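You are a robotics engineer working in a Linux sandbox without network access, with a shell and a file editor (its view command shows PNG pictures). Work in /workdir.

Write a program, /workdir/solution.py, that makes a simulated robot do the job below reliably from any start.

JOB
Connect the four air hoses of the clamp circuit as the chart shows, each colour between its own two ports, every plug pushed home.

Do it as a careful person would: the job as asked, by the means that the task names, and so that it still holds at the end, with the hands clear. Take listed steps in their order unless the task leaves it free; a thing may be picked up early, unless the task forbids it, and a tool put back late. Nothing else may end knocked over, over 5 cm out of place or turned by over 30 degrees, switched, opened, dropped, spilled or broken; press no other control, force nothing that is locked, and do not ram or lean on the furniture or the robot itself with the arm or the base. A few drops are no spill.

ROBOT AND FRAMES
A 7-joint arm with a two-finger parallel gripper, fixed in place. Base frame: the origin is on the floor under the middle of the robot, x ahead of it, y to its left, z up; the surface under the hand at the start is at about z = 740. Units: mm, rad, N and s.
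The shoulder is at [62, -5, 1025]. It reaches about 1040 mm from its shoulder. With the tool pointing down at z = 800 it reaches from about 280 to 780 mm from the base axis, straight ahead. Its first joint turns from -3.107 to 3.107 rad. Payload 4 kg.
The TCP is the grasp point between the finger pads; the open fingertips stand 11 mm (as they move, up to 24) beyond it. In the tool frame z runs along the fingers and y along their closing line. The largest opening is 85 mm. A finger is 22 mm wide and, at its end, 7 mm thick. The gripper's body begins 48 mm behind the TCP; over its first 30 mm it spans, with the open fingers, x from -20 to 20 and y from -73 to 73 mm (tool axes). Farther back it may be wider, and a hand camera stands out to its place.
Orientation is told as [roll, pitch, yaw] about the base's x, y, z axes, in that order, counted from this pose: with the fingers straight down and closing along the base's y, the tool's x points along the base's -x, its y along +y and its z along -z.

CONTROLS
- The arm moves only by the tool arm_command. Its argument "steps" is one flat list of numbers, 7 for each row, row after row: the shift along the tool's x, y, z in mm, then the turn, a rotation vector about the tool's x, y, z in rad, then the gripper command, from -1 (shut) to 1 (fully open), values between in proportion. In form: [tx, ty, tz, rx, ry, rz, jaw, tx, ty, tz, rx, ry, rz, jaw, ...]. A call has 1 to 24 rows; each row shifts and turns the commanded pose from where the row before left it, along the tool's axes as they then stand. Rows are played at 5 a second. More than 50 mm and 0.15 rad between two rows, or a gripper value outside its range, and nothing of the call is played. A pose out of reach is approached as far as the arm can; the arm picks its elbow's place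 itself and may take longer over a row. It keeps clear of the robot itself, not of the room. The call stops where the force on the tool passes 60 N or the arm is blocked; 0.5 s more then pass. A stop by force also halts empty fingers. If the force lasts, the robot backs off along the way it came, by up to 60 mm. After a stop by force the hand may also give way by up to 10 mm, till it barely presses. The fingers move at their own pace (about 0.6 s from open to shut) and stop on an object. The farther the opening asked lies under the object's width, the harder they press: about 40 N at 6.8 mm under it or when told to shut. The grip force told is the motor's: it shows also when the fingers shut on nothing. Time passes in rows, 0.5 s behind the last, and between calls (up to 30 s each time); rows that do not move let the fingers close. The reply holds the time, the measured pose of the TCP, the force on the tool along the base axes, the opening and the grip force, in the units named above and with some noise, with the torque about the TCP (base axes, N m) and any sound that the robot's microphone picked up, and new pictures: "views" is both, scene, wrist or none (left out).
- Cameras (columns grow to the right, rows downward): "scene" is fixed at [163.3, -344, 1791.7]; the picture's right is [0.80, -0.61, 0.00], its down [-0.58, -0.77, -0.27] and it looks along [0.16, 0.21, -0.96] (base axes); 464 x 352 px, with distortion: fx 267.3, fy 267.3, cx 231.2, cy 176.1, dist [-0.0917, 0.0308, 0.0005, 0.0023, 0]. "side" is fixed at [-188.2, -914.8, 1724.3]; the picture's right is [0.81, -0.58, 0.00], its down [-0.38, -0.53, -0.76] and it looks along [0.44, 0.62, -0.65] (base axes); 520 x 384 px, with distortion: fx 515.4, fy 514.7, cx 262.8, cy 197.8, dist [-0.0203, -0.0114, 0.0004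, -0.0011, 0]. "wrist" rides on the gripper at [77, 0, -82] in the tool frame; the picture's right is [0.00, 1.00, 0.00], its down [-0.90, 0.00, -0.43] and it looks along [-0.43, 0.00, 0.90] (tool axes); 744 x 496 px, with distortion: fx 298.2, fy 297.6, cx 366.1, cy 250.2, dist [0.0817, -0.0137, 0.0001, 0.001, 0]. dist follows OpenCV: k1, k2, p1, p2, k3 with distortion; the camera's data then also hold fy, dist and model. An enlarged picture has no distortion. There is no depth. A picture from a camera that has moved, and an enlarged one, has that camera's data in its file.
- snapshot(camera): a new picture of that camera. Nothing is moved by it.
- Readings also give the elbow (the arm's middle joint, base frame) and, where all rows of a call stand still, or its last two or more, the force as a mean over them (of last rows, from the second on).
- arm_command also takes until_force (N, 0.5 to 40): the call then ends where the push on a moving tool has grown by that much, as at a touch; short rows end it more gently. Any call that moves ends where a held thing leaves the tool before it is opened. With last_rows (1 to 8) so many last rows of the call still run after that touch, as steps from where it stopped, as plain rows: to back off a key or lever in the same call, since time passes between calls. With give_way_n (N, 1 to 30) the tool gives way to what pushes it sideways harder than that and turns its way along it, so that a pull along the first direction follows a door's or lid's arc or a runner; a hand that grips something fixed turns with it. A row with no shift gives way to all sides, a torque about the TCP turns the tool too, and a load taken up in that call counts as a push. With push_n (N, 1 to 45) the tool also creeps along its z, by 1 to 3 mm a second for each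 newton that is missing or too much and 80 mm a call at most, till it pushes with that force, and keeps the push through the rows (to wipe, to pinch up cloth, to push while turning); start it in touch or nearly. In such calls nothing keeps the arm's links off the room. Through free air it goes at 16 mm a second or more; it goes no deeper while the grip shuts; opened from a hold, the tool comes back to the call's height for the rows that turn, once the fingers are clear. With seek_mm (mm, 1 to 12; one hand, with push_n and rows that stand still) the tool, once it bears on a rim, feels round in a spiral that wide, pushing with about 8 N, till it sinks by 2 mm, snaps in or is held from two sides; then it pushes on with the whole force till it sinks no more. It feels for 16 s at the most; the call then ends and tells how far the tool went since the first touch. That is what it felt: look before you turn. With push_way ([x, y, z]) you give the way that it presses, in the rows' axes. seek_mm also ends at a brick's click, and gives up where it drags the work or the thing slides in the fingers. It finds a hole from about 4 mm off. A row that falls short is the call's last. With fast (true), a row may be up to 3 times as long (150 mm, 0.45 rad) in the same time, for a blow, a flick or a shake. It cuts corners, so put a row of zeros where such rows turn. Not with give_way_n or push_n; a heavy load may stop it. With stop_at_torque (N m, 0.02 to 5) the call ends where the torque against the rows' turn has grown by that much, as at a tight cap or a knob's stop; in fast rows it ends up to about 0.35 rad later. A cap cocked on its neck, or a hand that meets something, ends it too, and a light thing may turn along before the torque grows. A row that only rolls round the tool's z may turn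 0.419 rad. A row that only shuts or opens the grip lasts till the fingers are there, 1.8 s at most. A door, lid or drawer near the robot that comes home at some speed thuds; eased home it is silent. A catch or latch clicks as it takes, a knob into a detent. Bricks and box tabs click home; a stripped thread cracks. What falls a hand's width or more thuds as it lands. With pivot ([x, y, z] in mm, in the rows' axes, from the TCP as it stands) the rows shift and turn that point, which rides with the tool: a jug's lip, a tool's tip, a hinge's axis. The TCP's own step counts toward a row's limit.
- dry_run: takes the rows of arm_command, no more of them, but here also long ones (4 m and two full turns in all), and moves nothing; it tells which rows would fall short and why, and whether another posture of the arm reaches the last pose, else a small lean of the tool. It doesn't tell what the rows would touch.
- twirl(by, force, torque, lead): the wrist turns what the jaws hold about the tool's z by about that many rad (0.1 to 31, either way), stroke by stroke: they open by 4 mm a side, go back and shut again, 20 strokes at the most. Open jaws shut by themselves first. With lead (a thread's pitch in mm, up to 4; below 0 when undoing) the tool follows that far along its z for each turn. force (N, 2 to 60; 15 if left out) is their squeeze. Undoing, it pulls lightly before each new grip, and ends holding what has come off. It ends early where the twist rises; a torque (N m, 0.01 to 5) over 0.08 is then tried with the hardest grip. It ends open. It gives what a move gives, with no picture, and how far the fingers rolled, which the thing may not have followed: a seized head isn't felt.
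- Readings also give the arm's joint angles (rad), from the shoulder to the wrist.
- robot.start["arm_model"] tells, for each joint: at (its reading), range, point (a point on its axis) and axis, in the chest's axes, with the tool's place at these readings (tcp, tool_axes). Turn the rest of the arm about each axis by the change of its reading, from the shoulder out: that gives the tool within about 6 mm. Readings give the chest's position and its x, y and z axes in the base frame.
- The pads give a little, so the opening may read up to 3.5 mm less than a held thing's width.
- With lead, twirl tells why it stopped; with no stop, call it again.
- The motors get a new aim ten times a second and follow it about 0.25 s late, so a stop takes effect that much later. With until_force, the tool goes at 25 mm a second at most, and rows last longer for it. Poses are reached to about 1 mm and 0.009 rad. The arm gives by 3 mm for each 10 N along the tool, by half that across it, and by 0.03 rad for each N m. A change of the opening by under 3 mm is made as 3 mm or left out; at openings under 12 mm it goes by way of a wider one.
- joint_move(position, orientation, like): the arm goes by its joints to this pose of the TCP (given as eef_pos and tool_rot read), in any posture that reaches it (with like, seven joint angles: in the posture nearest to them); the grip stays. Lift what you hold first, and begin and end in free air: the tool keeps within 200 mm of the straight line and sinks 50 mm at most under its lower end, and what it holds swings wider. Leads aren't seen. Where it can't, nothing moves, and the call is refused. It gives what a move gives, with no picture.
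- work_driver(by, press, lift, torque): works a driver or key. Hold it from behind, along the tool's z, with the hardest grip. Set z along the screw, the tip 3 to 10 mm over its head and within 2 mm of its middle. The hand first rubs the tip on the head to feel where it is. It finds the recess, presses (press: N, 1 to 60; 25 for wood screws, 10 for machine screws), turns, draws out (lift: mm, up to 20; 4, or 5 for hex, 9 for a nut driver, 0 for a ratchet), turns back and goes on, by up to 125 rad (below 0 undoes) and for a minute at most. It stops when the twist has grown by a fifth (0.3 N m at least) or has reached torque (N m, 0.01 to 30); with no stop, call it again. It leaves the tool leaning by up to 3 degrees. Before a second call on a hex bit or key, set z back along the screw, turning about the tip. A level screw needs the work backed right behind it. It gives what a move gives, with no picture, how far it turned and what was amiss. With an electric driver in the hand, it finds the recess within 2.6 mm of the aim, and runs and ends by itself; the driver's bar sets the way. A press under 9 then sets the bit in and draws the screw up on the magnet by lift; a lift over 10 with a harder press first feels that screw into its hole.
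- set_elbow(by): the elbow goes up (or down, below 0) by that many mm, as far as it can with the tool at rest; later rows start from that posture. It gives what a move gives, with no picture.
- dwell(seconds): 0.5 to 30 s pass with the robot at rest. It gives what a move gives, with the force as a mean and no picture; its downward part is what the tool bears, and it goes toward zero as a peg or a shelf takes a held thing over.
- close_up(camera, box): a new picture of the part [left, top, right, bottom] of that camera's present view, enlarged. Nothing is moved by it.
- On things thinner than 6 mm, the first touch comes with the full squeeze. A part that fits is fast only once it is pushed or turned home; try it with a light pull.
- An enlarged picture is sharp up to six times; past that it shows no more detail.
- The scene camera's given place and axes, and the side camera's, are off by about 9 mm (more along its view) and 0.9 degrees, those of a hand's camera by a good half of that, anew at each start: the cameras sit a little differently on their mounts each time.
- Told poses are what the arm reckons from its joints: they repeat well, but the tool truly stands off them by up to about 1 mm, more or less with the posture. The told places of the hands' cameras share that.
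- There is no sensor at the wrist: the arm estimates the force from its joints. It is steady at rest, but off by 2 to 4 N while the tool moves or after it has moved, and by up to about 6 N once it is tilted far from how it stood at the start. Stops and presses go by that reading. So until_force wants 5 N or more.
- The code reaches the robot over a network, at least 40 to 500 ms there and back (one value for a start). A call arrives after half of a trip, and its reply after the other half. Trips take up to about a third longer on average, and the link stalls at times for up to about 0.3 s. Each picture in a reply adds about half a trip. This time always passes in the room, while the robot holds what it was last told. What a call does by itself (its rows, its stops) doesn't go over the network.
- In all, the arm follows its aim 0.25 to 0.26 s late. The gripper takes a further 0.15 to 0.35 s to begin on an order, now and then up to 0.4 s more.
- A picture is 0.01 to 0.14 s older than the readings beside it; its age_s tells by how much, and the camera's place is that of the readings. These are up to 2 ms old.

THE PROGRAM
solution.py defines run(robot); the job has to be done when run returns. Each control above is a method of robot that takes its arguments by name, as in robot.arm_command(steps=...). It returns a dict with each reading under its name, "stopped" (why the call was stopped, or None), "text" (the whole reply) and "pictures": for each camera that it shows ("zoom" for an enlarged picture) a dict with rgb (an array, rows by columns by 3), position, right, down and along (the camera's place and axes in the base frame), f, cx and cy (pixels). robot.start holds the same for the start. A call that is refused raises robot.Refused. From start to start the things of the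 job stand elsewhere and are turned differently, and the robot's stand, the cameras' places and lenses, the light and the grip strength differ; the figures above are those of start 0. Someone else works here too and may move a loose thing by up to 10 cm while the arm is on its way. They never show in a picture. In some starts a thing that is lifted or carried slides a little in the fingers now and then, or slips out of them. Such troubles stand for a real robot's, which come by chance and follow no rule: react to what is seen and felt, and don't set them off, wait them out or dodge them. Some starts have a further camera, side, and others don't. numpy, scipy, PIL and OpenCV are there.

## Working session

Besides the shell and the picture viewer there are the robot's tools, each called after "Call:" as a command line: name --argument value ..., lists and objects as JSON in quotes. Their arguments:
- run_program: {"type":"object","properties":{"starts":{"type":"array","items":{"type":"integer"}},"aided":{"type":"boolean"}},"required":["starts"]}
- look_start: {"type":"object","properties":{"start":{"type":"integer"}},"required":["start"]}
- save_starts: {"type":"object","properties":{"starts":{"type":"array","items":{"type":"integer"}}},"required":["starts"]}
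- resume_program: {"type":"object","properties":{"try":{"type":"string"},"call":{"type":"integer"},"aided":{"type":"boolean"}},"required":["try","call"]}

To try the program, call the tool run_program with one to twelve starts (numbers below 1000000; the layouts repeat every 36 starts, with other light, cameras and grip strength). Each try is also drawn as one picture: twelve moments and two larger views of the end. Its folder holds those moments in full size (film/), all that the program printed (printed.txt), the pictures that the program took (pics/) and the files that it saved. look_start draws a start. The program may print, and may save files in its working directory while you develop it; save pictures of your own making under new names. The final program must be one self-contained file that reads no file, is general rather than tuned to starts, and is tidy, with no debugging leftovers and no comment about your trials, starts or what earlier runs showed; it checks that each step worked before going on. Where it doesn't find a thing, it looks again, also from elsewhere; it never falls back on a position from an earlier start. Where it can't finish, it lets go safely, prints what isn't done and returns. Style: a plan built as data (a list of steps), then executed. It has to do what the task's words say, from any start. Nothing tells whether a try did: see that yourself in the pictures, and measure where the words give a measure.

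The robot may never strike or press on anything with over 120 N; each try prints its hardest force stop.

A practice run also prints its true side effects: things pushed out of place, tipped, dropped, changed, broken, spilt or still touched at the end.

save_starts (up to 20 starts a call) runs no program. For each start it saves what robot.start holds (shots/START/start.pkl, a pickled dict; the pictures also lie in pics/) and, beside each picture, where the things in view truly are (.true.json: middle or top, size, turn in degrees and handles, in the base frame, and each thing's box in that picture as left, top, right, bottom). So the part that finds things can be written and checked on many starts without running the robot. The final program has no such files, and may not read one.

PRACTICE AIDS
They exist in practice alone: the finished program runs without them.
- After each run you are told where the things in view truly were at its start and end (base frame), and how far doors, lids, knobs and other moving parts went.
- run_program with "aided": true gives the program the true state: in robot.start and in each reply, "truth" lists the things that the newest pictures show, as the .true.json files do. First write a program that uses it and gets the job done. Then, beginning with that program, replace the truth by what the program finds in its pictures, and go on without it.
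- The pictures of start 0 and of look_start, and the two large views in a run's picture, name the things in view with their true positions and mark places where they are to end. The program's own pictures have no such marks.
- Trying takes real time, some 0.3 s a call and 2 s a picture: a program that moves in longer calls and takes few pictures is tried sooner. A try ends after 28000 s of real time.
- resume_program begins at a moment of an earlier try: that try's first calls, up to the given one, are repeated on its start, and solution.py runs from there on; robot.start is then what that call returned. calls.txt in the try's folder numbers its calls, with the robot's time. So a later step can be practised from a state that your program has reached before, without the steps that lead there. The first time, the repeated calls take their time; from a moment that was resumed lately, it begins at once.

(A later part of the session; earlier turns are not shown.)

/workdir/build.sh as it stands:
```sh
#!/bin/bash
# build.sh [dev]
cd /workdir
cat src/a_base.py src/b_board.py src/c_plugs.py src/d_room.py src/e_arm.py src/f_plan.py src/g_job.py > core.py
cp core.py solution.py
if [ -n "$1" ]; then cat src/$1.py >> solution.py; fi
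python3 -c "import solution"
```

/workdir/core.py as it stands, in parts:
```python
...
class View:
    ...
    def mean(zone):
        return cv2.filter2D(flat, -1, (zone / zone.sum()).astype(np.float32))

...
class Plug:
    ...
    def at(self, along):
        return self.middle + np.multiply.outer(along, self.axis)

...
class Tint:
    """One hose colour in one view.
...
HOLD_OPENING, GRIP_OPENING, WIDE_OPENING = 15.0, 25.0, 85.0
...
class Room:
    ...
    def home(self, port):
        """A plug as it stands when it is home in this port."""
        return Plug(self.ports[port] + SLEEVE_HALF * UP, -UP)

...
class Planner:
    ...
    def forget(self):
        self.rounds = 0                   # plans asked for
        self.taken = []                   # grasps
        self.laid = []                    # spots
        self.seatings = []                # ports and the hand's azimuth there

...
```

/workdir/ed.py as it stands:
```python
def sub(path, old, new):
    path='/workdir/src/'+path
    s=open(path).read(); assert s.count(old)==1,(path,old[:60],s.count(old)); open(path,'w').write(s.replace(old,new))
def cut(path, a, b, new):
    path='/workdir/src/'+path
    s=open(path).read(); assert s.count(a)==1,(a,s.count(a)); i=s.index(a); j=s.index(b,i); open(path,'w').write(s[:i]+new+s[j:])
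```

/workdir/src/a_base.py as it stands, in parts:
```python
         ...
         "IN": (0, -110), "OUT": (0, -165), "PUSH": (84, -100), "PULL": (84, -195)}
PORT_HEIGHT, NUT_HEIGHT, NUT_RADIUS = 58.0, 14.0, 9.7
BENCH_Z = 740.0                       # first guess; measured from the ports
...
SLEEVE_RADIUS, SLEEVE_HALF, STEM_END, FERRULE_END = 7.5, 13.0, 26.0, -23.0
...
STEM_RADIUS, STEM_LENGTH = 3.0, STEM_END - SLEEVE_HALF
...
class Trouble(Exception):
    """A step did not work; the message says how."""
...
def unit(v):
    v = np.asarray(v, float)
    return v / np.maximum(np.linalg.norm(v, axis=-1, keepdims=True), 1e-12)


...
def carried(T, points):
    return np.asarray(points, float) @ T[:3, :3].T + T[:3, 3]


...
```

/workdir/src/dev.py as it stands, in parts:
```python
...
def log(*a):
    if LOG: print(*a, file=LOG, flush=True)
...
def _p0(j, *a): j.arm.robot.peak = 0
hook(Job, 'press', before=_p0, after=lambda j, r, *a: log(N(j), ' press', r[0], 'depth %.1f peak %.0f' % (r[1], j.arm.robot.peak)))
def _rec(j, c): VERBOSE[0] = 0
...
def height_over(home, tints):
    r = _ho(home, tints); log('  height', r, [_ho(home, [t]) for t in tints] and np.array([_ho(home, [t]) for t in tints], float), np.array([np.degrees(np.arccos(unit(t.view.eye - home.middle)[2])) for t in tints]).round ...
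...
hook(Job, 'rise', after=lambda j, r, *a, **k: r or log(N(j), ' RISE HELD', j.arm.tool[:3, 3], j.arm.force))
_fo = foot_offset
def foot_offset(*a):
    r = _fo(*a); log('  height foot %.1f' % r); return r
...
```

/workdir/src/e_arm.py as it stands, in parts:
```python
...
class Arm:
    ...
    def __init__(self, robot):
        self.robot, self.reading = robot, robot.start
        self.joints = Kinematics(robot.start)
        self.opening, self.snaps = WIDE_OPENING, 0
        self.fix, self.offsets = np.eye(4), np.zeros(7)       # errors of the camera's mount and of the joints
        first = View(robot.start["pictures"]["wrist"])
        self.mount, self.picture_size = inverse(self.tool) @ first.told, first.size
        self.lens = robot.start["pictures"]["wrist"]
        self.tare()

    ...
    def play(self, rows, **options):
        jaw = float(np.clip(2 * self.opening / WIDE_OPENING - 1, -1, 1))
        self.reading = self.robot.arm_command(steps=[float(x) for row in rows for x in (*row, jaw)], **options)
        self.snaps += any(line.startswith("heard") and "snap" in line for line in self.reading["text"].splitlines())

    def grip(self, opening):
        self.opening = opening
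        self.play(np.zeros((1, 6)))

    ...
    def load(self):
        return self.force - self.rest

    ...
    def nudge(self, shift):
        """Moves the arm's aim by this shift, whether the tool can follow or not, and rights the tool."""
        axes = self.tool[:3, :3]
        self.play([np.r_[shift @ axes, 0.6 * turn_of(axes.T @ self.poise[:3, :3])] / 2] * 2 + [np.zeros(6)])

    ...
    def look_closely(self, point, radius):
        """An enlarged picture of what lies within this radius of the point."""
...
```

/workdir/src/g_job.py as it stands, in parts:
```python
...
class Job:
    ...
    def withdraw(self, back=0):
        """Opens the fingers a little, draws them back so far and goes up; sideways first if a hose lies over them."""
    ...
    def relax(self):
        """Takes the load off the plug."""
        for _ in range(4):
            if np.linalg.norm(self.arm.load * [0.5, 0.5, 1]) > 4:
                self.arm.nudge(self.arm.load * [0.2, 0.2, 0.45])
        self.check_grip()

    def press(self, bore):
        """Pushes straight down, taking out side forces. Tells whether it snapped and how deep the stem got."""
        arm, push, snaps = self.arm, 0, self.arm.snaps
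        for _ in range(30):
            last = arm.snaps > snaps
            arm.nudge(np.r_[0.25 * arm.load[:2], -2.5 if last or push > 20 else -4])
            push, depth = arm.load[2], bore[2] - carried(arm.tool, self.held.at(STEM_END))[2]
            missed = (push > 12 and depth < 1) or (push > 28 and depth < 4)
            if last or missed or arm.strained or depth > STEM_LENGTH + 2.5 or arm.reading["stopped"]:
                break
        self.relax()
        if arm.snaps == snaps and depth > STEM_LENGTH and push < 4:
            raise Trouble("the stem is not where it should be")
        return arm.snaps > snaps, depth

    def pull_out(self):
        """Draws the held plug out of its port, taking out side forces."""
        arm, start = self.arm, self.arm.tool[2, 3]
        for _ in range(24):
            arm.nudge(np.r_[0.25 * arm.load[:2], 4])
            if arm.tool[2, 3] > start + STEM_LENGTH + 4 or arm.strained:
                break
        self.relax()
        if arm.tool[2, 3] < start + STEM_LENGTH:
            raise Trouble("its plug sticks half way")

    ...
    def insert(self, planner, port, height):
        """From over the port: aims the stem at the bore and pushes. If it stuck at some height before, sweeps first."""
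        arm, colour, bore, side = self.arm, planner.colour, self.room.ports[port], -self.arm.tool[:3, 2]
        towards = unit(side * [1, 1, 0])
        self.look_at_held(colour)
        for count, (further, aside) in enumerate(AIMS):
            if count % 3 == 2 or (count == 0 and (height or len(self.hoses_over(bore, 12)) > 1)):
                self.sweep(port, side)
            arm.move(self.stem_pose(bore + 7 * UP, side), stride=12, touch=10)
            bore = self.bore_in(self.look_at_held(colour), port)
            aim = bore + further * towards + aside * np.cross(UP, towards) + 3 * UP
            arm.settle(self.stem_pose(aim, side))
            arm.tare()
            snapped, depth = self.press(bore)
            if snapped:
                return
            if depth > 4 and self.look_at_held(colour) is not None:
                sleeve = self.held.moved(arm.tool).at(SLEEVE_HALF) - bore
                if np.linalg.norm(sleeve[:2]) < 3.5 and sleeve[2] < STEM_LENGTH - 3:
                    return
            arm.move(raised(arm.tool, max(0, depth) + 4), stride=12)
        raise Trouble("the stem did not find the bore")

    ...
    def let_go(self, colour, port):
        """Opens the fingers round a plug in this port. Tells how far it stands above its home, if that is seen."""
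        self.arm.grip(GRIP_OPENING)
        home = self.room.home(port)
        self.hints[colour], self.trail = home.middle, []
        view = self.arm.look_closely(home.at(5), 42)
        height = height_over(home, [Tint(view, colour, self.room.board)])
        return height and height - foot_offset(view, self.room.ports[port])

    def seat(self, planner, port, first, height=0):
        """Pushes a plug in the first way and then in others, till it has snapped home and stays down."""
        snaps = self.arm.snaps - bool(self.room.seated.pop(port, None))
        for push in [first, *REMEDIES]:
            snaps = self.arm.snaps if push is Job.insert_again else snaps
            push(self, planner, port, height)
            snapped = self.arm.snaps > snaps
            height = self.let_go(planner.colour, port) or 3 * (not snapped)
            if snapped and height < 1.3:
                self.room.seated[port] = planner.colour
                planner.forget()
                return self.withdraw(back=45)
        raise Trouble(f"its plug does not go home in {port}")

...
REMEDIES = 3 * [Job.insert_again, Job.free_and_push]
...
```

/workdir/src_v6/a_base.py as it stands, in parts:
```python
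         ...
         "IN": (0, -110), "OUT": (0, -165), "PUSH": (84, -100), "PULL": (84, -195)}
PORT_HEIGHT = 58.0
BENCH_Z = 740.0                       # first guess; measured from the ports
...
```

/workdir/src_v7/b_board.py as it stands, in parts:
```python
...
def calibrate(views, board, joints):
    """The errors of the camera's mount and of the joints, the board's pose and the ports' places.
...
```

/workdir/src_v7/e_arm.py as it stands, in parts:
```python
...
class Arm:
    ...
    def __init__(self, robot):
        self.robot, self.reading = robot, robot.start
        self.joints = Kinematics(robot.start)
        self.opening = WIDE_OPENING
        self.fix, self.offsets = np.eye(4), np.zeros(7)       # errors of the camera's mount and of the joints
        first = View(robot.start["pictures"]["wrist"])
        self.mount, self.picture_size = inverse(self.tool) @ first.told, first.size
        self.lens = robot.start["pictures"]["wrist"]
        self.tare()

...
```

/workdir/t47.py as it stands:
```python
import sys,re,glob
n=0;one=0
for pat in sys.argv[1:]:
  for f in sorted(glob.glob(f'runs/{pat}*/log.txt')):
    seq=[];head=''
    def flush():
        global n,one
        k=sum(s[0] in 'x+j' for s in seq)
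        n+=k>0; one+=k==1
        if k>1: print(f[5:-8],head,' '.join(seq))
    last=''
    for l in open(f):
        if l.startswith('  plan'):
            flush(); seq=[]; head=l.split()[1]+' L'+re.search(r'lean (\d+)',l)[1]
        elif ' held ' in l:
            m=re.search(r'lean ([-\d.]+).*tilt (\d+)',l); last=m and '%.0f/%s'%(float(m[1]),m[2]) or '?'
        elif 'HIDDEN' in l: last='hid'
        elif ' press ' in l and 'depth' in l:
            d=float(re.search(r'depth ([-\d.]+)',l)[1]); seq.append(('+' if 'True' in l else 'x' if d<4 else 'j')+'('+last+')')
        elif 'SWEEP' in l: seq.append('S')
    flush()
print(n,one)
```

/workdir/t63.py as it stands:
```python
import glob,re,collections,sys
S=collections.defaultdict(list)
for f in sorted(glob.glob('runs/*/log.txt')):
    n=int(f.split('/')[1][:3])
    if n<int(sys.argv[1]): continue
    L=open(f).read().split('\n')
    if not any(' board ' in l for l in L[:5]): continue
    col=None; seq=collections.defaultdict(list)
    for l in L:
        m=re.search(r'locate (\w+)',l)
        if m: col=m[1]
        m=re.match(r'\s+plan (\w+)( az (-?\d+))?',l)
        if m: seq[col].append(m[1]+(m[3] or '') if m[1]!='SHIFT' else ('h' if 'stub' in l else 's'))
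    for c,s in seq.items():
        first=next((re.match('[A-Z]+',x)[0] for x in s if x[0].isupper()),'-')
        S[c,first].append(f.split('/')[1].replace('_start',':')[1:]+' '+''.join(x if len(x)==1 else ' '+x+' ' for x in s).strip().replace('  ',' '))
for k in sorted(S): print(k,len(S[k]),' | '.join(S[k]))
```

```bash
cd /workdir; cp -r src src_v8; python3 t47.py 051; python3 t63.py 51 | sed 's/51://g'; ls runs/051_start55 | grep -v loc; grep -E "inspect|LET_GO" runs/051_start55/log.txt | cut -c1-110; grep -h -B4 "TROUBLE in \(carry\|pick\)" runs/051_start*/log.txt | grep -E "plan|TROUBLE|stopped" | cut -c1-190
```

```text
051_start47 PULL L35 x(43/7) +(43/1)
051_start52 IN L35 x(38/1) +(37/2)
051_start77 PULL L35 +(35/1) S +(34/1) j(34/1)
051_start80 PULL L45 S j(41/0) S +(47/1)
80 76
('blue', 'AIR') 10 47 s AIR-105 AIR-105 s P-30 | 51 s AIR-75 P150 | 52 s AIR-105 P-75 | 53 s AIR-180 P-15 | 54 s AIR-75 P-30 | 55 s AIR-75 P-30 | 75 s AIR-120 P15 | 77 AIR165 hs P135 | 80 s AIR-120 P150 | 85 AIR150 P-30
('green', 'PULL') 10 47 PULL120 B45 | 51 PULL-135 ss B-135 | 52 PULL-180 B30 | 53 PULL-150 B75 | 54 PULL180 B60 | 55 PULL135 B60 B60 | 75 PULL-180 B30 | 77 s PULL-180 B45 | 80 ss PULL105 s B45 | 85 s PULL-135 s B60
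('red', 'IN') 10 47 IN180 IN75 s A60 | 51 ss IN105 A90 | 52 IN75 A45 | 53 IN105 A60 | 54 IN105 A45 | 55 IN-180 A45 | 75 IN75 A60 | 77 s IN105 A-15 | 80 IN165 sss A60 | 85 IN30 s A60
('yellow', 'OUT') 10 47 OUT90 PUSH60 | 51 OUT105 PUSH75 | 52 OUT60 PUSH60 | 53 s OUT90 PUSH-60 | 54 sh OUT90 PUSH-75 | 55 OUT30 PUSH-75 | 75 OUT60 PUSH-75 | 77 OUT75 PUSH-60 | 80 s OUT75 PUSH75 | 85 OUT75 PUSH-30
calls.txt
film
film.png
log.txt
pics
printed.txt
solution.py
texts.txt
#60 145s  LET_GO 0.0 {}
#103 230s  LET_GO 0.0 {}
#117 255s inspect yellow True [[-0.0, -165.0, 70.0], [83.0, -99.0, 70.0]]
#205 495s  LET_GO -0.2108609991362389 {}
#245 577s  LET_GO -0.6244460343612013 {}
#256 598s inspect blue True [[11.0, 120.0, 70.0], [-1.0, 0.0, 70.0]]
#296 707s  LET_GO -0.22514580163201892 {}
#357 838s  LET_GO 0.0 {}
#370 872s inspect green True [[63.0, -27.0, 71.0], [84.0, -195.0, 70.0]]
#406 989s  LET_GO 0.9771551402289185 {}
#445 1068s  LET_GO 0.0 {}
#456 1090s inspect red True [[63.0, 26.0, 70.0], [-0.0, -110.0, 71.0]]
#462 1102s inspect yellow True [[-0.0, -165.0, 70.0], [83.0, -100.0, 70.0]]
#468 1116s inspect blue True [[11.0, 120.0, 70.0], [-1.0, 0.0, 70.0]]
#477 1139s inspect green True [[63.0, -26.0, 71.0], [84.0, -195.0, 70.0]]
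#484 1153s inspect red True [[63.0, 26.0, 70.0], [-0.0, -110.0, 71.0]]
  plan AIR az -105 from [ 115.3 -372.9    7.5] h-4 t0  lean 45 cost 0.2 spot [-95.8 248.8   7.5] h164 t0
   #150 arm_command {'until_force': 15.0} stopped: stopped in row 3: the held thing left the tool; the commanded pose is  [] [534.2, -450.7, 844.6] F [-0.1, 1.3, -1.2] w 0.0
   #150 TROUBLE in carry it is not between the fingers as it should be
  plan IN az 180 from [ 11.2 234.7   7.5] h-85 t0  lean 35 cost 0.2 spot [ -84.2 -255.4    7.5] h-154 t0
   #385 arm_command {'until_force': 15.0} stopped: stopped in row 3: the held thing left the tool; the commanded pose is  [] [448.8, 147.3, 808.2] F [0.6, -0.5, 0.8] w 0.0
   #385 TROUBLE in carry it is not between the fingers as it should be
  plan SHIFT from [  -4.3 -294.9   11.5] h-68 t-24  lean 45 cost 0.6 spot [ 115.  -375.     7.5] h-30 t0
   #325 arm_command {'until_force': 15.0} stopped: stopped in row 2: the held thing left the tool; the commanded pose is  [] [160.0, -577.4, 837.7] F [-3.0, -0.5, 0.7] w 0.0
   #325 TROUBLE in carry it is not between the fingers as it should be
  plan B az 60 from [ 105.3 -351.4    7.5] h-124 t0  lean 45 cost 0.3 spot None
   #318 arm_command {'until_force': 15.0} stopped: stopped in row 3: the held thing left the tool; the commanded pose is  [] [547.1, -447.2, 847.9] F [-0.4, -0.5, 0.8] w 0.0
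   #318 TROUBLE in carry it is not between the fingers as it should be
  plan SHIFT from [ 166.2 -110.6    7.5] h-30 t0  lean 90 cost 0.2 spot [-105.  -240.     7.5] h-90 t0
   #542 arm_command {'until_force': 15.0} stopped: stopped in row 11: the force on the tool changed by as much as was ask [] [257.1, -481.0, 889.0] F [5.2, -1.8, -2.6] w 14.7
   #542 TROUBLE in carry it caught on something
```

```bash
cd /workdir && grep -A45 "plan PULL" runs/051_start77/log.txt | grep -v -E "held|seated|FREE_AND" | cut -c1-150 | head -28; grep -A10 "plan IN" runs/051_start55/log.txt | cut -c1-130; cat tx.py; python3 tx.py 051_start55 394 406
```

```text
  plan PULL az -180 from [130.8 254.9   7.5] h-26 t0  lean 35 cost 0.4 spot [ 168.1 -340.6    7.5] h-94 t0
#298 805s  picked w 14.8 F [-0.8  0.5 -1.3]
#323 891s  press True depth 13.0 peak 23
  height -0.0964684257690358 [-0.1] [76.]
  height foot -1.4
#325 892s  LET_GO 1.3035315742309632 {}
   #333 arm_command {} stopped:  ['heard: pop'] [506.9, -145.4, 841.3] F [-0.1, 1.2, -0.1] w 14.8
#334 905s  PULL_OUT None {}
#338 918s  SWEEP None {'PULL': array([-180.])}
#354 938s  press True depth 12.8 peak 37
  height -0.06180987142908734 [-0.1] [73.]
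  height foot -1.9
#356 940s  LET_GO 1.8881901285709122 {}
  FREE None
#368 970s locate green [] others 1
#374 985s  picked w 14.8 F [-0.3 -1.4 -0.3]
#388 1004s  press False depth 17.5 peak 44
  height -0.41962219682864665 [-0.4] [77.]
  height foot 0.0
#390 1006s  LET_GO -0.41962219682864665 {}
#401 1033s locate green ['[ 164.8 -350.7    7.5] h-79 t0 err [ 0.5 -0.3  0.7] tilt 90'] others 0
  plan B az 45 from [ 164.8 -350.7    7.5] h-79 t0  lean 35 cost 0.4 spot None
#408 1050s  picked w 14.8 F [ 1.3  0.5 -2.1]
#428 1096s  press True depth 12.8 peak 26
  height -0.8271297040642045 [-0.8] [76.]
  height foot -0.8
#430 1098s  LET_GO -0.027129704064206006 {}
  height -1.0808912770901218 [-1.1  0.  -0.6] [33. 27. 52.]
  plan IN az -180 from [ 28.2 205.9   7.5] h-103 t0  lean 35 cost 0.2 spot [ -83.9 -255.5    7.5] h-154 t0
#383 914s  picked w 14.7 F [-2.1  1.5  2.9]
#392 974s  held d [0.1 0.  0.2] taken [-6.57, 0.0, 19.35] lean 42.0 err [-0.   0.2 -0.8] tilt 5
#394 976s  held d [0.1 0.  0.1] taken [-6.57, 0.0, 19.35] lean 42.0 err [-0.2  0.1 -0.9] tilt 2
#404 987s  press True depth 12.6 peak 31
#404 987s  seated
  height 0.9771551402289207 [1.] [82.]
  height foot 0.0
#406 989s  LET_GO 0.9771551402289185 {}
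#418 1013s locate red ['[ -85.4 -242.2    9.7] h-143 t-12 err [ 0.8 -0.1  0.2] tilt 78'] others 0
  plan A az 45 from [ -85.4 -242.2    9.7] h-143 t-12  lean 55 cost 1.3 spot None
import sys,re,numpy as np
run,a,b=sys.argv[1],int(sys.argv[2]),int(sys.argv[3])
for l in open(f'runs/{run}/texts.txt'):
    m=re.match(r'#(\d+) (\w+)',l)
    if not m or not a<=int(m[1])<=b: continue
    g=lambda k:(re.search(k+r': (\[[^\]]*\]|[-\d.]+)',l) or [0,''])[1]
    if m[2] in('close_up','snapshot'): print(m[1],m[2]); continue
    print(m[1],m[2][:5],g('eef_pos'),g('tool_rot'),'F',g('contact_force'),'M',g('moment'),'w',g('grip_width'),g('gripper_force'),*re.findall(r'heard: \w+|stopped[^|]{0,50}',l))
394 close_up
395 arm_c [421.1, -210.4, 837.8] [0.005, -0.733, 0.005] F [-0.8, -0.8, 1.6] M [0.19, 0.25, -0.01] w 14.7 45.3
396 arm_c [420.9, -210.1, 833.7] [0.005, -0.731, 0.004] F [-1.1, -1.3, 1.9] M [0.22, 0.23, 0.09] w 14.7 45.3
397 arm_c [420.6, -210.5, 833.3] [0.003, -0.738, 0.005] F [-3.8, 0.0, 9.6] M [0.23, 0.21, 0.03] w 14.7 46.5
398 arm_c [419.8, -210.3, 829.2] [0.004, -0.738, 0.007] F [-4.3, 0.1, 9.8] M [0.17, 0.23, 0.06] w 14.7 45.5
399 arm_c [419.5, -210.1, 827.0] [0.0, -0.742, 0.009] F [-3.8, -1.3, 11.8] M [0.22, 0.08, 0.14] w 14.7 45.4
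400 arm_c [419.5, -210.2, 825.9] [0.0, -0.74, 0.01] F [-2.8, -0.9, 17.1] M [0.36, -0.01, 0.13] w 14.7 46.0
401 arm_c [419.2, -210.2, 823.5] [0.0, -0.747, 0.01] F [-3.0, -0.3, 21.4] M [0.28, -0.13, 0.02] w 14.7 45.7
402 arm_c [419.7, -210.3, 822.0] [0.002, -0.735, 0.009] F [-3.5, 0.6, 25.5] M [0.28, -0.34, 0.1] w 14.7 45.8 heard: snap
403 arm_c [419.5, -210.2, 821.9] [-0.004, -0.74, 0.012] F [-3.3, -0.1, 30.9] M [0.25, -0.42, 0.11] w 14.7 45.6
404 arm_c [420.1, -210.4, 822.3] [0.012, -0.715, -0.005] F [4.5, -3.1, 3.3] M [0.15, -0.21, -0.04] w 14.7 45.7
405 arm_c [420.1, -210.3, 822.2] [0.01, -0.715, -0.005] F [-0.9, -1.1, 1.2] M [0.16, 0.07, -0.02] w 25.6 0.1
406 close_up
```

```bash
cd /workdir && grep -l "heard: pop" runs/*/texts.txt; cat > t66.py <<'E'
import glob,re,numpy as np
good=[];bad=[]
for f in sorted(glob.glob('runs/*/log.txt')):
    if int(f.split('/')[1][:3])<33: continue
    sn=None;h=ft=None
    for l in open(f):
        if m:=re.search(r'press (\w+)',l): sn=m[1]=='True'; ft=0
        elif m:=re.match(r'\s+height foot (\S+)',l): ft=float(m[1])
        elif m:=re.match(r'\s+height (\S+)',l): h=eval(m[1])
        elif 'LET_GO' in l and h:
            (good if sn else bad).append((round(h,1),ft))
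            if sn and max(h,h-ft)>0.9: print(f[5:-8],l[:6],round(h,1),ft)
g=np.array(good); print(len(g),g[:,0].mean(),g[:,0].std(),(g[:,0]-g[:,1]).std(),g[:,0].max()); print(bad)
E
python3 t66.py; grep -n "def foot_offset" -A22 src/*.py | cut -d- -f3- | head -40;  grep -n "def height_over" -A26 src/c_plugs.py | cut -d- -f2-
```

```text
runs/020_start3/texts.txt
runs/020_start4/texts.txt
runs/051_start77/texts.txt
040_start41 #100 2 1.0 0.0
040_start41 #324 8 1.2 0.6
051_start54 #145 4 1.2 0.0
051_start55 #406 9 1.0 0.0
051_start77 #325 8 -0.1 -1.4
051_start77 #356 9 -0.1 -1.9
051_start85 #152 3 1.0 1.9
97 0.023711340206185566 0.42807967171464384 0.4354764134414543 1.2
[(1.8, -0.2), (1.5, -0.3), (1.5, -0.3), (1.5, -0.2), (1.5, 0.0), (1.3, -0.7), (1.7, 0.0), (1.4, 0.0), (1.6, 0.0), (1.7, 0.0), (1.5, 0.0), (2.4, 0.0), (1.7, 0.0), (2.1, -0.4), (2.6, -0.4), (2.7, -0.2), (2.7, 0.0), (2.3, -0.4), (-0.4, 0.0), (2.7, 0.6)]
src/b_board.py:83:def foot_offset(view, port):
    """How much higher than expected a picture from the side shows this port's foot; 0 if it is hidden."""
    front, aside = unit((view.eye - port) * [1, 1, 0]), np.arange(-6, 7.0)[:, None]
    foot = port - NUT_HEIGHT * UP + aside * np.cross(UP, front) + np.sqrt(NUT_RADIUS ** 2 - aside ** 2) * front
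    heights = np.arange(-2.5, 2.5, 0.1)
    columns = sample(brass(view), view.pixels(foot[:, None] + np.outer(heights, UP)))
    rise = ndimage.gaussian_filter1d(columns, 2, axis=1, order=1)
    found = heights[rise.argmax(axis=1)][rise.max(axis=1) > 0.04]
    return np.median(found) if len(found) > 8 and np.ptp(np.quantile(found, (0.2, 0.8))) < 0.7 else 0.0


def calibrate(views, board, joints):
    """The errors of the camera's mount and of the joints, the board's pose and the ports' places.

    The views are corrected by it. Gives None if they do not agree."""
    model = np.array([(*xy, PORT_HEIGHT) for xy in PORTS.values()], float)
    tints, postures = [brass(view) for view in views], np.array([view.q for view in views])
    spread = np.repeat([33, 0.05, 0.02, 1e3, 1.0], [3, 3, 7, 4, model.size])

    def unpack(x):
        fix, placed = pose(turn(x[3:6]), x[:3]), board @ pose(turn(x[16] * UP), x[13:16])
        for view, stray in zip(views, joints.stray(postures, x[6:13])):
            view.camera = stray @ view.told @ fix

src/dev.py:86:def foot_offset(*a):
    r = _fo(*a); log('  height foot %.1f' % r); return r
WATCH = 0
_move = Arm.move
def _watch(self, *way, **k):
    r = _move(self, *way, **k)
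    if WATCH and k.get('touch') == SNAG and k.get('stride') == 28:
        self.robot.snapshot(camera='scene'); j = JOB[0]
        c = min((x for x in self.robot.truth if 'plug' in x['name']), key=lambda x: np.linalg.norm(self.tool[:3, 3] - x['centre']))['name']
        log('    leg', B(j, carried(self.tool, j.held.middle)).round(), 'az %.0f' % np.degrees(bearing(j.room.board[:3, :3].T @ -self.tool[:3, 2])), [(B(j, x['centre']).round().tolist(), x['tilt']) for x in self.robot.truth if x['name'] == c], self.force)
    return r
Arm.move = _watch
JOB = []
hook(Job, 'measure_board', before=lambda j, *a: JOB.append(j))
def resumed(robot, run_dir, loc, start):
    """A Job as it stood at a locate of an earlier try."""
319:def height_over(home, tints):
    """How far a plug stands above its home, from the top of its sleeve; None if it is not there."""
    heights, covers = [], []
    for tint in tints:
        view = tint.view
        front = across(home.axis, unit(view.eye - home.middle))
        flank = home.at(np.linspace(-10, 6, 9))[:, None] + np.outer(np.arange(-5, 6), np.cross(home.axis, front))
        covers.append(sample(tint.share, view.pixels(flank + 5 * front)).mean())
        points, _, edges, found, _ = edges_near(home.moved(pose(place=3 * UP)), tint, 5, end_arcs)
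        found &= (ARC_OF == 1) & (np.linalg.norm((points - home.middle)[:, :2], axis=1) < FERRULE_RADIUS + 0.1)
        if found.sum() > 5 and unit(view.eye - home.middle)[2] < 0.87:
            pixels = view.pixels(points)
            up = view.pixels(points + UP) - pixels
            heights.append(3 + np.median((np.sum((edges - pixels) * up, axis=1) / np.sum(up * up, axis=1))[found]))
    return np.quantile(heights or [0.0], 0.5, method="lower") if np.mean(sorted(covers)[-2:]) > 0.5 else None


def read_legend(view, board):
    """The colour of each line of the chart's legend, or None if the view does not show all four clearly."""
    slope = np.subtract(CHART_TOP, CHART_FOOT)
    plane = np.array([[0, 1, 0], unit([slope[0], 0, slope[1]])])
    patch, slips = (level_grid(np.zeros(3), half, 3.0)[..., :2].reshape(-1, 2) for half in (3, 21))
    places = np.array(list(LEGEND.values()))[:, None, None] + (slips[:, None] + patch * [4, 1]) @ plane
    pixels = view.pixels(carried(board, places))
    shares = {colour: sample(Tint(view, colour, board).share, pixels).mean(axis=-1) for colour in HUES}
    score, colours = max((np.min([shares[colour][line] for line, colour in enumerate(colours)], axis=0).max(), colours)
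                         for colours in itertools.permutations(HUES))
```

```bash
cd /workdir && grep -h -o "heard: [^|]*" runs/0[2-5]*/texts.txt | sort | uniq -c; cat > e21.py <<'E'
from ed import *
cut('b_board.py','def foot_offset(','def calibrate(','')
cut('dev.py','_fo = foot_offset','WATCH = 0','')
sub('a_base.py','PORT_HEIGHT, NUT_HEIGHT, NUT_RADIUS = 58.0, 14.0, 9.7','PORT_HEIGHT = 58.0')
sub('e_arm.py','''        self.opening, self.snaps = WIDE_OPENING, 0
''','''        self.opening = WIDE_OPENING
        self.snapped = False              # whether a plug was last heard to snap home, not to pop out
''')
cut('e_arm.py','        self.snaps += any(','\n    def grip(','''        for line in self.reading["text"].splitlines():
            if line.startswith("heard") and ("snap" in line or "pop" in line):
                self.snapped = line.rfind("snap") > line.rfind("pop")
''')
cut('g_job.py','    def press(self, bore):','    def pull_out(self):','''    def press(self, bore):
        """Pushes straight down till the plug snaps home, taking out side forces. Tells how deep the stem got."""
        arm, push, before = self.arm, 0, self.arm.snapped
        for _ in range(30):
            arm.nudge(np.r_[0.25 * arm.load[:2], -4 if push < 20 else -2.5])
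            push, depth = arm.load[2], bore[2] - carried(arm.tool, self.held.at(STEM_END))[2]
            missed = (push > 12 and depth < 1) or (push > 28 and depth < 4)
            if arm.snapped > before or missed or arm.strained or depth > STEM_LENGTH + 2.5 or arm.reading["stopped"]:
                break
        self.relax()
        if not arm.snapped and depth > STEM_LENGTH and push < 4:
            raise Trouble("the stem is not where it should be")
        return depth

''')
sub('g_job.py','''            snapped, depth = self.press(bore)
            if snapped:''','''            depth = self.press(bore)
            if arm.snapped:''')
sub('g_job.py','''        towards = unit(side * [1, 1, 0])
''','''        towards, arm.snapped = unit(side * [1, 1, 0]), False
''')
sub('g_job.py','''        view = self.arm.look_closely(home.at(5), 42)
        height = height_over(home, [Tint(view, colour, self.room.board)])
        return height and height - foot_offset(view, self.room.ports[port])
''','''        return height_over(home, [Tint(self.arm.look_closely(home.at(5), 42), colour, self.room.board)])
''')
cut('g_job.py','''        snaps = self.arm.snaps - bool(''','''                self.room.seated[port] = planner''','''        self.arm.snapped = bool(self.room.seated.pop(port, None))
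        for push in [first, *REMEDIES]:
            push(self, planner, port, height)
            height = self.let_go(planner.colour, port) or 3 * (not self.arm.snapped)
            if self.arm.snapped and height < 2:
''')
sub('dev.py',"' press', r[0], 'depth %.1f peak %.0f' % (r[1],","' press', j.arm.snapped, 'depth %.1f peak %.0f' % (r,")
E
python3 e21.py; grep -n "NUT_\|snaps" src/[a-g]_*.py; ./build.sh s1; grep -A22 "plan PULL" runs/051_start47/log.txt | cut -c1-130 | head -14;  grep -A22 "plan IN" runs/051_start52/log.txt | cut -c1-130 | head -12
```

```text
      1 heard: pop
      4 heard: pop 
    329 heard: snap
     29 heard: snap 
      4 heard: thud
      4 heard: thud 
src/e_arm.py:109:        return View(self.robot.snapshot(camera="wrist")["pictures"]["wrist"], self.fix, self.stray, self.q)
src/g_job.py:281:        """Pushes straight down till the plug snaps home, taking out side forces. Tells how deep the stem got."""
  plan PULL az 120 from [ 74.9 236.8   7.5] h-112 t0  lean 35 cost 1.0 spot [  83.8 -363.     7.5] h-124 t0
#283 730s  picked w 14.8 F [-0.7 -0.5 -1.1]
#292 783s  HIDDEN
#294 785s  held d [-0.1  0.  -0.2] taken [-5.92, 0.0, 19.9] lean 43.3 err [-0.7  1.3  0.2] tilt 7
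#300 793s  press False depth 0.7 peak 15
#303 795s  held d [-0.2  0.  -0.3] taken [-5.92, 0.0, 19.9] lean 43.3 err [-0.3  1.8 -0.2] tilt 1
#315 810s  press True depth 13.3 peak 26
#315 810s  seated
  height 0.16588957257952064 [0.2] [77.]
  height foot 0.2
#317 811s  LET_GO -0.03411042742048176 {}
#330 841s locate green ['[  89.1 -363.1    7.5] h-121 t0 err [0.1 0.  1.1] tilt 90'] others 0
  plan B az 45 from [  89.1 -363.1    7.5] h-121 t0  lean 35 cost 0.3 spot None
#337 857s  picked w 14.8 F [ 0.5 -0.5 -1.1]
  plan IN az 75 from [-147.   145.8    7.5] h-89 t0  lean 35 cost 0.6 spot [ -83.9 -255.6    7.5] h-154 t0
#334 949s  picked w 14.8 F [-0.7  0.3  3.3]
#343 1004s  held d [0.  0.  0.1] taken [-5.75, 0.0, 19.75] lean 36.5 err [-0.3  0.   0.1] tilt 1
#345 1007s  held d [0.1 0.  0. ] taken [-5.75, 0.0, 19.75] lean 37.5 err [-0.3  1.  -0.3] tilt 1
#352 1018s  press False depth 0.9 peak 19
#355 1020s  held d [0. 0. 0.] taken [-5.75, 0.0, 19.75] lean 36.8 err [ 0.3  1.1 -0.2] tilt 2
#364 1035s  press True depth 13.5 peak 24
#364 1035s  seated
  height -0.5487742408734428 [-0.5] [79.]
  height foot -0.7
#366 1037s  LET_GO 0.15122575912655556 {}
#379 1068s locate red ['[ -80.  -254.4    8.9] h-162 t-9 err [-0.8  0.1 -0.1] tilt 79'] others 0
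```

```bash
cd /workdir && cat > e22.py <<'E'
from ed import *
cut('g_job.py','''        self.arm.snapped = bool(self.room.seated.pop(port, None))''','''        raise Trouble(f"its plug does not go home''','''        arm, seated = self.arm, self.room.seated
        for push in [first, *REMEDIES]:
            arm.snapped = bool(seated.pop(port, None))
            try:
                push(self, planner, port, height)
            finally:
                if arm.snapped:
                    seated[port] = planner.colour
            height = self.let_go(planner.colour, port) or 3 * (not arm.snapped)
            if port in seated and height < 2:
                planner.forget()
                return self.withdraw(back=45)
''')
E
python3 e22.py; ./build.sh s1
```

```text
(no output)
```

Call:
resume_program --try "040_start45" --call 371 --aided true

```text
start 45: the program ran to its end; ended at 1028 s after 54 calls; force stops 0; side effects: none; picture: runs/052_start45/film.png
truly, at the start (base frame, mm): blue air hose middle [590.0, -470.0, 743.0]; blue hose plug middle [590.0, -363.0, 747.0], turned 72.0 degrees; blue hose plug middle [667.0, -396.0, 747.0], turned 64.0 degrees; red air hose middle [302.0, 204.0, 743.0]; red hose plug middle [304.0, 97.0, 747.0], turned 123.0 degrees; red hose plug middle [381.0, 132.0, 747.0], turned 116.0 degrees; yellow air hose middle [328.0, -494.0, 743.0]; yellow hose plug middle [346.0, -388.0, 747.0], turned 58.0 degrees; yellow hose plug middle [416.0, -433.0, 747.0], turned 46.0 degrees; green air hose middle [594.0, 210.0, 743.0]; green hose plug middle [512.0, 143.0, 747.0], turned 53.0 degrees; green hose plug middle [586.0, 104.0, 747.0], turned 82.0 degrees
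truly, at the end (base frame, mm): blue air hose middle [417.0, -11.0, 848.0]; blue hose plug middle [450.0, 20.0, 810.0], turned 45.0 degrees; blue hose plug middle [437.0, -100.0, 810.0], turned 106.0 degrees; red air hose middle [512.0, -167.0, 853.0]; red hose plug middle [502.0, -74.0, 810.0], turned 90.0 degrees; red hose plug middle [438.0, -210.0, 810.0], turned -121.0 degrees; yellow air hose middle [467.0, -229.0, 835.0]; yellow hose plug middle [438.0, -265.0, 810.0], turned -104.0 degrees; yellow hose plug middle [522.0, -200.0, 810.0], turned -166.0 degrees; green air hose middle [514.0, -197.0, 824.0]; green hose plug middle [522.0, -295.0, 810.0], turned -179.0 degrees; green hose plug middle [502.0, -126.0, 810.0], turned 91.0 degrees
040_start45 371 red IN over 27
#4 960s  SWEEP None {'IN': array([-150.])}
#21 979s  press False depth 11.4 peak 50
#24 981s  LET_GO 0.0 {}
#32 990s  PULL_OUT None {}
#36 1002s  SWEEP None {'IN': array([-150.,   30.])}
#47 1014s  press True depth 13.4 peak 22
#49 1016s  LET_GO 0.0 {}
```

Call:
resume_program --try "040_start44" --call 332 --aided true

```text
start 44: the program ran to its end; ended at 1292 s after 119 calls; force stops 0; side effects: none; picture: runs/053_start44/film.png
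truly, at the start (base frame, mm): blue air hose middle [243.0, -774.0, 743.0]; blue hose plug middle [238.0, -667.0, 747.0], turned 75.0 degrees; blue hose plug middle [316.0, -696.0, 747.0], turned 66.0 degrees; red air hose middle [617.0, -177.0, 743.0]; red hose plug middle [511.0, -185.0, 747.0], turned 35.0 degrees; red hose plug middle [550.0, -259.0, 747.0], turned 29.0 degrees; yellow air hose middle [50.0, -692.0, 743.0]; yellow hose plug middle [86.0, -591.0, 747.0], turned 49.0 degrees; yellow hose plug middle [148.0, -648.0, 747.0], turned 36.0 degrees; green air hose middle [735.0, -188.0, 743.0]; green hose plug middle [629.0, -200.0, 747.0], turned -141.0 degrees; green hose plug middle [670.0, -273.0, 747.0], turned 45.0 degrees
truly, at the end (base frame, mm): blue air hose middle [428.0, -315.0, 819.0]; blue hose plug middle [474.0, -304.0, 810.0], turned 60.0 degrees; blue hose plug middle [381.0, -380.0, 810.0], turned -120.0 degrees; red air hose middle [617.0, -176.0, 743.0]; red hose plug middle [511.0, -185.0, 747.0], turned 35.0 degrees; red hose plug middle [550.0, -259.0, 747.0], turned 48.0 degrees; yellow air hose middle [296.0, -553.0, 830.0]; yellow hose plug middle [264.0, -497.0, 810.0], turned -149.0 degrees; yellow hose plug middle [369.0, -510.0, 810.0], turned 146.0 degrees; green air hose middle [330.0, -635.0, 785.0]; green hose plug middle [302.0, -577.0, 810.0], turned 133.0 degrees; green hose plug middle [260.0, -748.0, 747.0], turned -30.0 degrees
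040_start44 332 green PULL over 12
#4 1066s  SWEEP None {'PULL': array([-60.])}
#29 1103s  press False depth 13.5 peak 49
#32 1106s  LET_GO 0.0 {}
#41 1120s  PULL_OUT None {}
#42 1120s  HIDDEN
#45 1133s  SWEEP None {'PULL': array([-60., 120.])}
#47 1134s  HIDDEN
#71 1172s  press False depth 13.6 peak 48
#74 1174s  LET_GO 0.8889980578413508 {}
  FREE ('[  86.8 -158.8   75.1] h101 t42', 'stub 39 cost 6.2', array([ 125.9, -172.6,   79.6]))
#93 1229s  picked w 2.8 F [-1.8 -0.3 -0.5]
#106 1267s  picked w 15.1 F [ 0.3 -2.2  0.1]
#112 1276s  press True depth 12.5 peak 18
#114 1278s  LET_GO -0.2106348072744244 {}
```

```bash
cd /workdir && ./build.sh && wc solution.py && awk 'length>120 {print FILENAME": "FNR": "length}' src/[a-g]_*.py; sed -n '58,280p' src/a_base.py
```

```text
  1974  12315 101717 solution.py
src/f_plan.py: 400: 124
src/f_plan.py: 437: 121
src/g_job.py: 143: 123
src/g_job.py: 417: 124
src/g_job.py: 475: 121


# ------------------------------------------------------------------ geometry
def unit(v):
    v = np.asarray(v, float)
    return v / np.maximum(np.linalg.norm(v, axis=-1, keepdims=True), 1e-12)


def heading(angle):
    return np.array([np.cos(angle), np.sin(angle), 0.0])


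def bearing(vector):
    return np.arctan2(vector[1], vector[0])


def wrap(angle):
    return (angle + np.pi) % (2 * np.pi) - np.pi


def turn(vector):
    return Rotation.from_rotvec(vector).as_matrix()


def turn_of(matrix):
    return Rotation.from_matrix(matrix).as_rotvec()


def pose(axes=np.eye(3), place=(0, 0, 0)):
    T = np.eye(4)
    T[:3, :3], T[:3, 3] = axes, place
    return T


def inverse(T):
    return pose(T[:3, :3].T, -T[:3, :3].T @ T[:3, 3])


def carried(T, points):
    return np.asarray(points, float) @ T[:3, :3].T + T[:3, 3]


def shifted(T, by):
    return pose(T[:3, :3], T[:3, 3] + by)


def across(axis, hint=UP):
    """The unit vector square to the axis that is nearest to the hint."""
    rest = hint - axis * (hint @ axis)
    return unit(rest) if np.linalg.norm(rest) > 1e-6 else across(axis, np.roll(hint, 1))


def between(A, B, shares):
    """Poses on the straight way from A to B."""
    shares = np.asarray(shares, float)[:, None]
    T = np.tile(np.eye(4), (len(shares), 1, 1))
    T[:, :3, :3] = A[:3, :3] @ turn(shares * turn_of(A[:3, :3].T @ B[:3, :3]))
    T[:, :3, 3] = A[:3, 3] + shares * (B[:3, 3] - A[:3, 3])
    return T


def gap(A, B):
    """Distance and angle between two poses."""
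    return np.linalg.norm(B[:3, 3] - A[:3, 3]), np.linalg.norm(turn_of(A[:3, :3].T @ B[:3, :3]))


def cut_up(way, stride, angle):
    """A list of poses, cut into steps of at most this stride and angle (the first left out)."""
    steps = []
    for A, B in zip(way, way[1:]):
        far, turned = gap(A, B)
        n = max(1, int(np.ceil(max(far / stride, turned / angle))))
        steps.extend(between(A, B, np.arange(1, n + 1) / n))
    return np.array(steps)


def tool_pose(reading):
    return pose(Rotation.from_euler("xyz", reading["tool_rot"]).as_matrix() @ TOOL_DOWN,
                reading["eef_pos"])


class Kinematics:
    """The arm's joints, for many postures at once."""

    def __init__(self, start):
        model = start["arm_model"]
        chest = pose(np.array(start["chest axes"], float).T, start["chest position"])
        self.at = np.array(model["at"])
        self.low, self.high = np.array(model["range"]).T
        self.points = carried(chest, model["point"])
        self.axes = unit(np.array(model["axis"]) @ chest[:3, :3].T)
        self.tool = chest @ pose(turn(turn_of(np.array(model["tool_axes"]).T)), model["tcp"])
        self.cross = np.cross(np.eye(3), self.axes[:, None, :])

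    def forward(self, q):
        """Tool poses, joint places and joint axes."""
        R, t = np.tile(np.eye(3), (len(q), 1, 1)), np.zeros((len(q), 3))
        places, axes = np.empty((2, len(q), 7, 3))
        for i, K in enumerate(self.cross):
            places[:, i], axes[:, i] = R @ self.points[i] + t, R @ self.axes[i]
            d = (q[:, i] - self.at[i])[:, None, None]
            R = R @ (np.eye(3) + np.sin(d) * K + (1 - np.cos(d)) * (K @ K))
            t = places[:, i] - R @ self.points[i]
        T = np.tile(np.eye(4), (len(q), 1, 1))
        T[:, :3, :3], T[:, :3, 3] = R @ self.tool[:3, :3], R @ self.tool[:3, 3] + t
        return T, places, axes

    def stray(self, q, offsets):
        """For each posture, what takes the told pose of the hand to the true one if the joints read this far off."""
        return self.forward(q + offsets)[0] @ np.linalg.inv(self.forward(q)[0])

    def _step(self, q, goal, swivel=None):
        T, places, axes = self.forward(q)
        error = np.hstack([(goal[:, :3, 3] - T[:, :3, 3]) / 300,
                           turn_of(goal[:, :3, :3] @ T[:, :3, :3].transpose(0, 2, 1))])
        Jt = np.concatenate([np.cross(axes, T[:, None, :3, 3] - places) / 300, axes], axis=2)
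        if swivel is not None:
            Jt[:, 2] = 0
        J = Jt.transpose(0, 2, 1)
        dq = (Jt @ np.linalg.solve(J @ Jt + 2e-4 * np.eye(6), error[..., None]))[..., 0]
        dq *= np.minimum(1, 0.5 / np.abs(dq).max(axis=1, keepdims=True).clip(1e-9))
        return q + dq, np.linalg.norm(error, axis=1)

    def margin(self, q):
        """How far the postures are from the joints' ends, a stretched elbow or wrist and the robot's back."""
        ends = np.minimum(q - self.low, self.high - q).min(axis=-1)
        return np.min([ends, q[..., 3] - 0.25, q[..., 5] - 0.2, 2.5 - np.abs(q[..., 0])], axis=0)

    def solve(self, goals, swivel):
        """Elbow-up postures with the third joint at swivel, and their margins (below 0: none)."""
        wrist = goals[:, :3, 3] - 310 * goals[:, :3, 2] - self.points[0]
        q = np.tile([0.0, 0.7, 0.0, 1.4, 0.0, 1.0, 0.0], (len(goals), 1))
        q[:, 0], q[:, 2] = np.arctan2(wrist[:, 1], wrist[:, 0]), swivel
        T = self.forward(q)[0]
        q[:, 6] = -np.arctan2(np.sum(goals[:, :3, 0] * T[:, :3, 1], axis=1),
                              np.sum(goals[:, :3, 0] * T[:, :3, 0], axis=1))
        for _ in range(22):
            q, error = self._step(q, goals, swivel)
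        q = wrap(q)
        return q, np.where((error < 2e-3) & (q[:, 1] > -0.5), self.margin(q), -1.0)

    def follow(self, q, ways):
        """Postures along ways (n, steps, 4, 4) as rows would move the arm, and their margins."""
        trail, margin = [], self.margin(q)
        for goal in ways.transpose(1, 0, 2, 3):
            before = q
            for _ in range(3):
                q, error = self._step(q, goal)
            jerky = (error > 5e-3) | (np.abs(q - before).max(axis=1) > 0.7)
            margin = np.minimum(margin, np.where(jerky, -1.0, self.margin(q)))
            trail.append(q)
        return np.stack(trail, axis=1), margin


# ------------------------------------------------------------------ pictures
class View:
    """One picture, taken in the posture q. The camera's pose as told is corrected by the two given poses."""

    def __init__(self, picture, fix=np.eye(4), stray=np.eye(4), q=None):
        self.rgb, self.q = np.asarray(picture["rgb"], np.float32), q
        axes = np.stack([picture["right"], picture["down"], picture["along"]], axis=1)
        self.told = stray @ pose(turn(turn_of(axes)), picture["position"])
        self.camera = self.told @ fix
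        self.f = np.array([picture["f"], picture.get("fy", picture["f"])])
        self.middle = np.array([picture["cx"], picture["cy"]])
        self.dist = np.array(picture.get("dist", np.zeros(5)), float)
        self.size = np.array(self.rgb.shape[1::-1])

    @property
    def eye(self):
        return self.camera[:3, 3]

    def depth(self, points):
        return (np.asarray(points) - self.eye) @ self.camera[:3, 2]

    def pixels(self, points):
        local = carried(inverse(self.camera), points)
        x, y = np.moveaxis(local[..., :2] / local[..., 2:].clip(1.0), -1, 0).clip(-2, 2)
        k1, k2, p1, p2, k3 = self.dist
        r2 = x * x + y * y
        bend = 1 + r2 * (k1 + r2 * (k2 + r2 * k3))
        return np.stack([x * bend + 2 * p1 * x * y + p2 * (r2 + 2 * x * x),
                         y * bend + p1 * (r2 + 2 * y * y) + 2 * p2 * x * y], -1) * self.f + self.middle

    def rays(self, pixels):
        if not len(pixels):
            return np.zeros((0, 3))
        K = np.array([[self.f[0], 0, self.middle[0]], [0, self.f[1], self.middle[1]], [0, 0, 1]])
        flat = cv2.undistortPoints(np.asarray(pixels, float).reshape(-1, 1, 2), K, self.dist)[:, 0]
        return unit(np.c_[flat, np.ones(len(flat))] @ self.camera[:3, :3].T)

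    def at_height(self, pixels, z):
        rays = self.rays(pixels)
        return self.eye + rays * ((z - self.eye[2]) / rays[:, 2])[:, None]

    def shows(self, pixels, rim=2):
        return np.all((pixels >= rim) & (pixels <= self.size - 1 - rim), axis=-1)


def sample(image, pixels):
    """The image's values at these pixels, interpolated; 0 outside."""
    flat = np.asarray(pixels, np.float32).reshape(-1, 2)
    grid = np.pad(flat, ((0, -len(flat) % 512), (0, 0))).reshape(-1, 512, 2)
    values = cv2.remap(image, grid, None, cv2.INTER_LINEAR)
    return values.reshape(-1, *image.shape[2:])[:len(flat)].reshape(*np.shape(pixels)[:-1], *image.shape[2:])


def balanced(rgb):
    """The picture without its colour cast, judged by its grey parts."""
    few = rgb[::4, ::4].reshape(-1, 3)
    few = few[(few.min(axis=1) > 25) & (few.max(axis=1) < 245)]
    gain = np.ones(3, np.float32)
    for spread in (0.3, 0.15):
        even = few * gain
        grey = few[np.ptp(even, axis=1) < spread * even.max(axis=1)]
        if len(grey) > 100:
            gain = np.median(grey.mean(axis=1, keepdims=True) / grey, axis=0)
    return rgb * gain.astype(np.float32)
```

```bash
cd /workdir && cat build.sh && awk 'length>120{print FILENAME": "FNR": "$0}' src/[a-g]_*.py && wc -l src/[a-g]_*.py
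```

```text
#!/bin/bash
# build.sh [dev]
cd /workdir
cat src/a_base.py src/b_board.py src/c_plugs.py src/d_room.py src/e_arm.py src/f_plan.py src/g_job.py > core.py
cp core.py solution.py
if [ -n "$1" ]; then cat src/$1.py >> solution.py; fi
python3 -c "import solution"
src/f_plan.py: 400:         way = [grasp.tool, backed(grasp.tool, 45), raised(grasp.tool, max(55, top - grasp.plug.middle[2] + spot.middle[2]))]
src/f_plan.py: 437:             moves += [Move(g.cost + cost, functools.partial(self.shift_way, g, spot), g, None, spot) for g in grasps[:8]]
src/g_job.py: 143:                 pixels = pixels[np.linalg.norm(pixels - view.pixels(seated), axis=1) * view.depth(seated) / view.f[0] > 13]
src/g_job.py: 417:         roomy = [opening for opening in (55, 45, 35) if np.min(self.room.clearance(raised(arm.tool, 3)[None], opening)) > 2]
src/g_job.py: 475:                 ((40, -40, 58), (0, -0.5), 230, -1.5), ((0, 220, 0), (0.1, 0), 360, 0), ((0, -320, 0), (0.1, 0), 360, 0)]
   277 src/a_base.py
   119 src/b_board.py
   346 src/c_plugs.py
   136 src/d_room.py
   133 src/e_arm.py
   467 src/f_plan.py
   496 src/g_job.py
  1974 total
```

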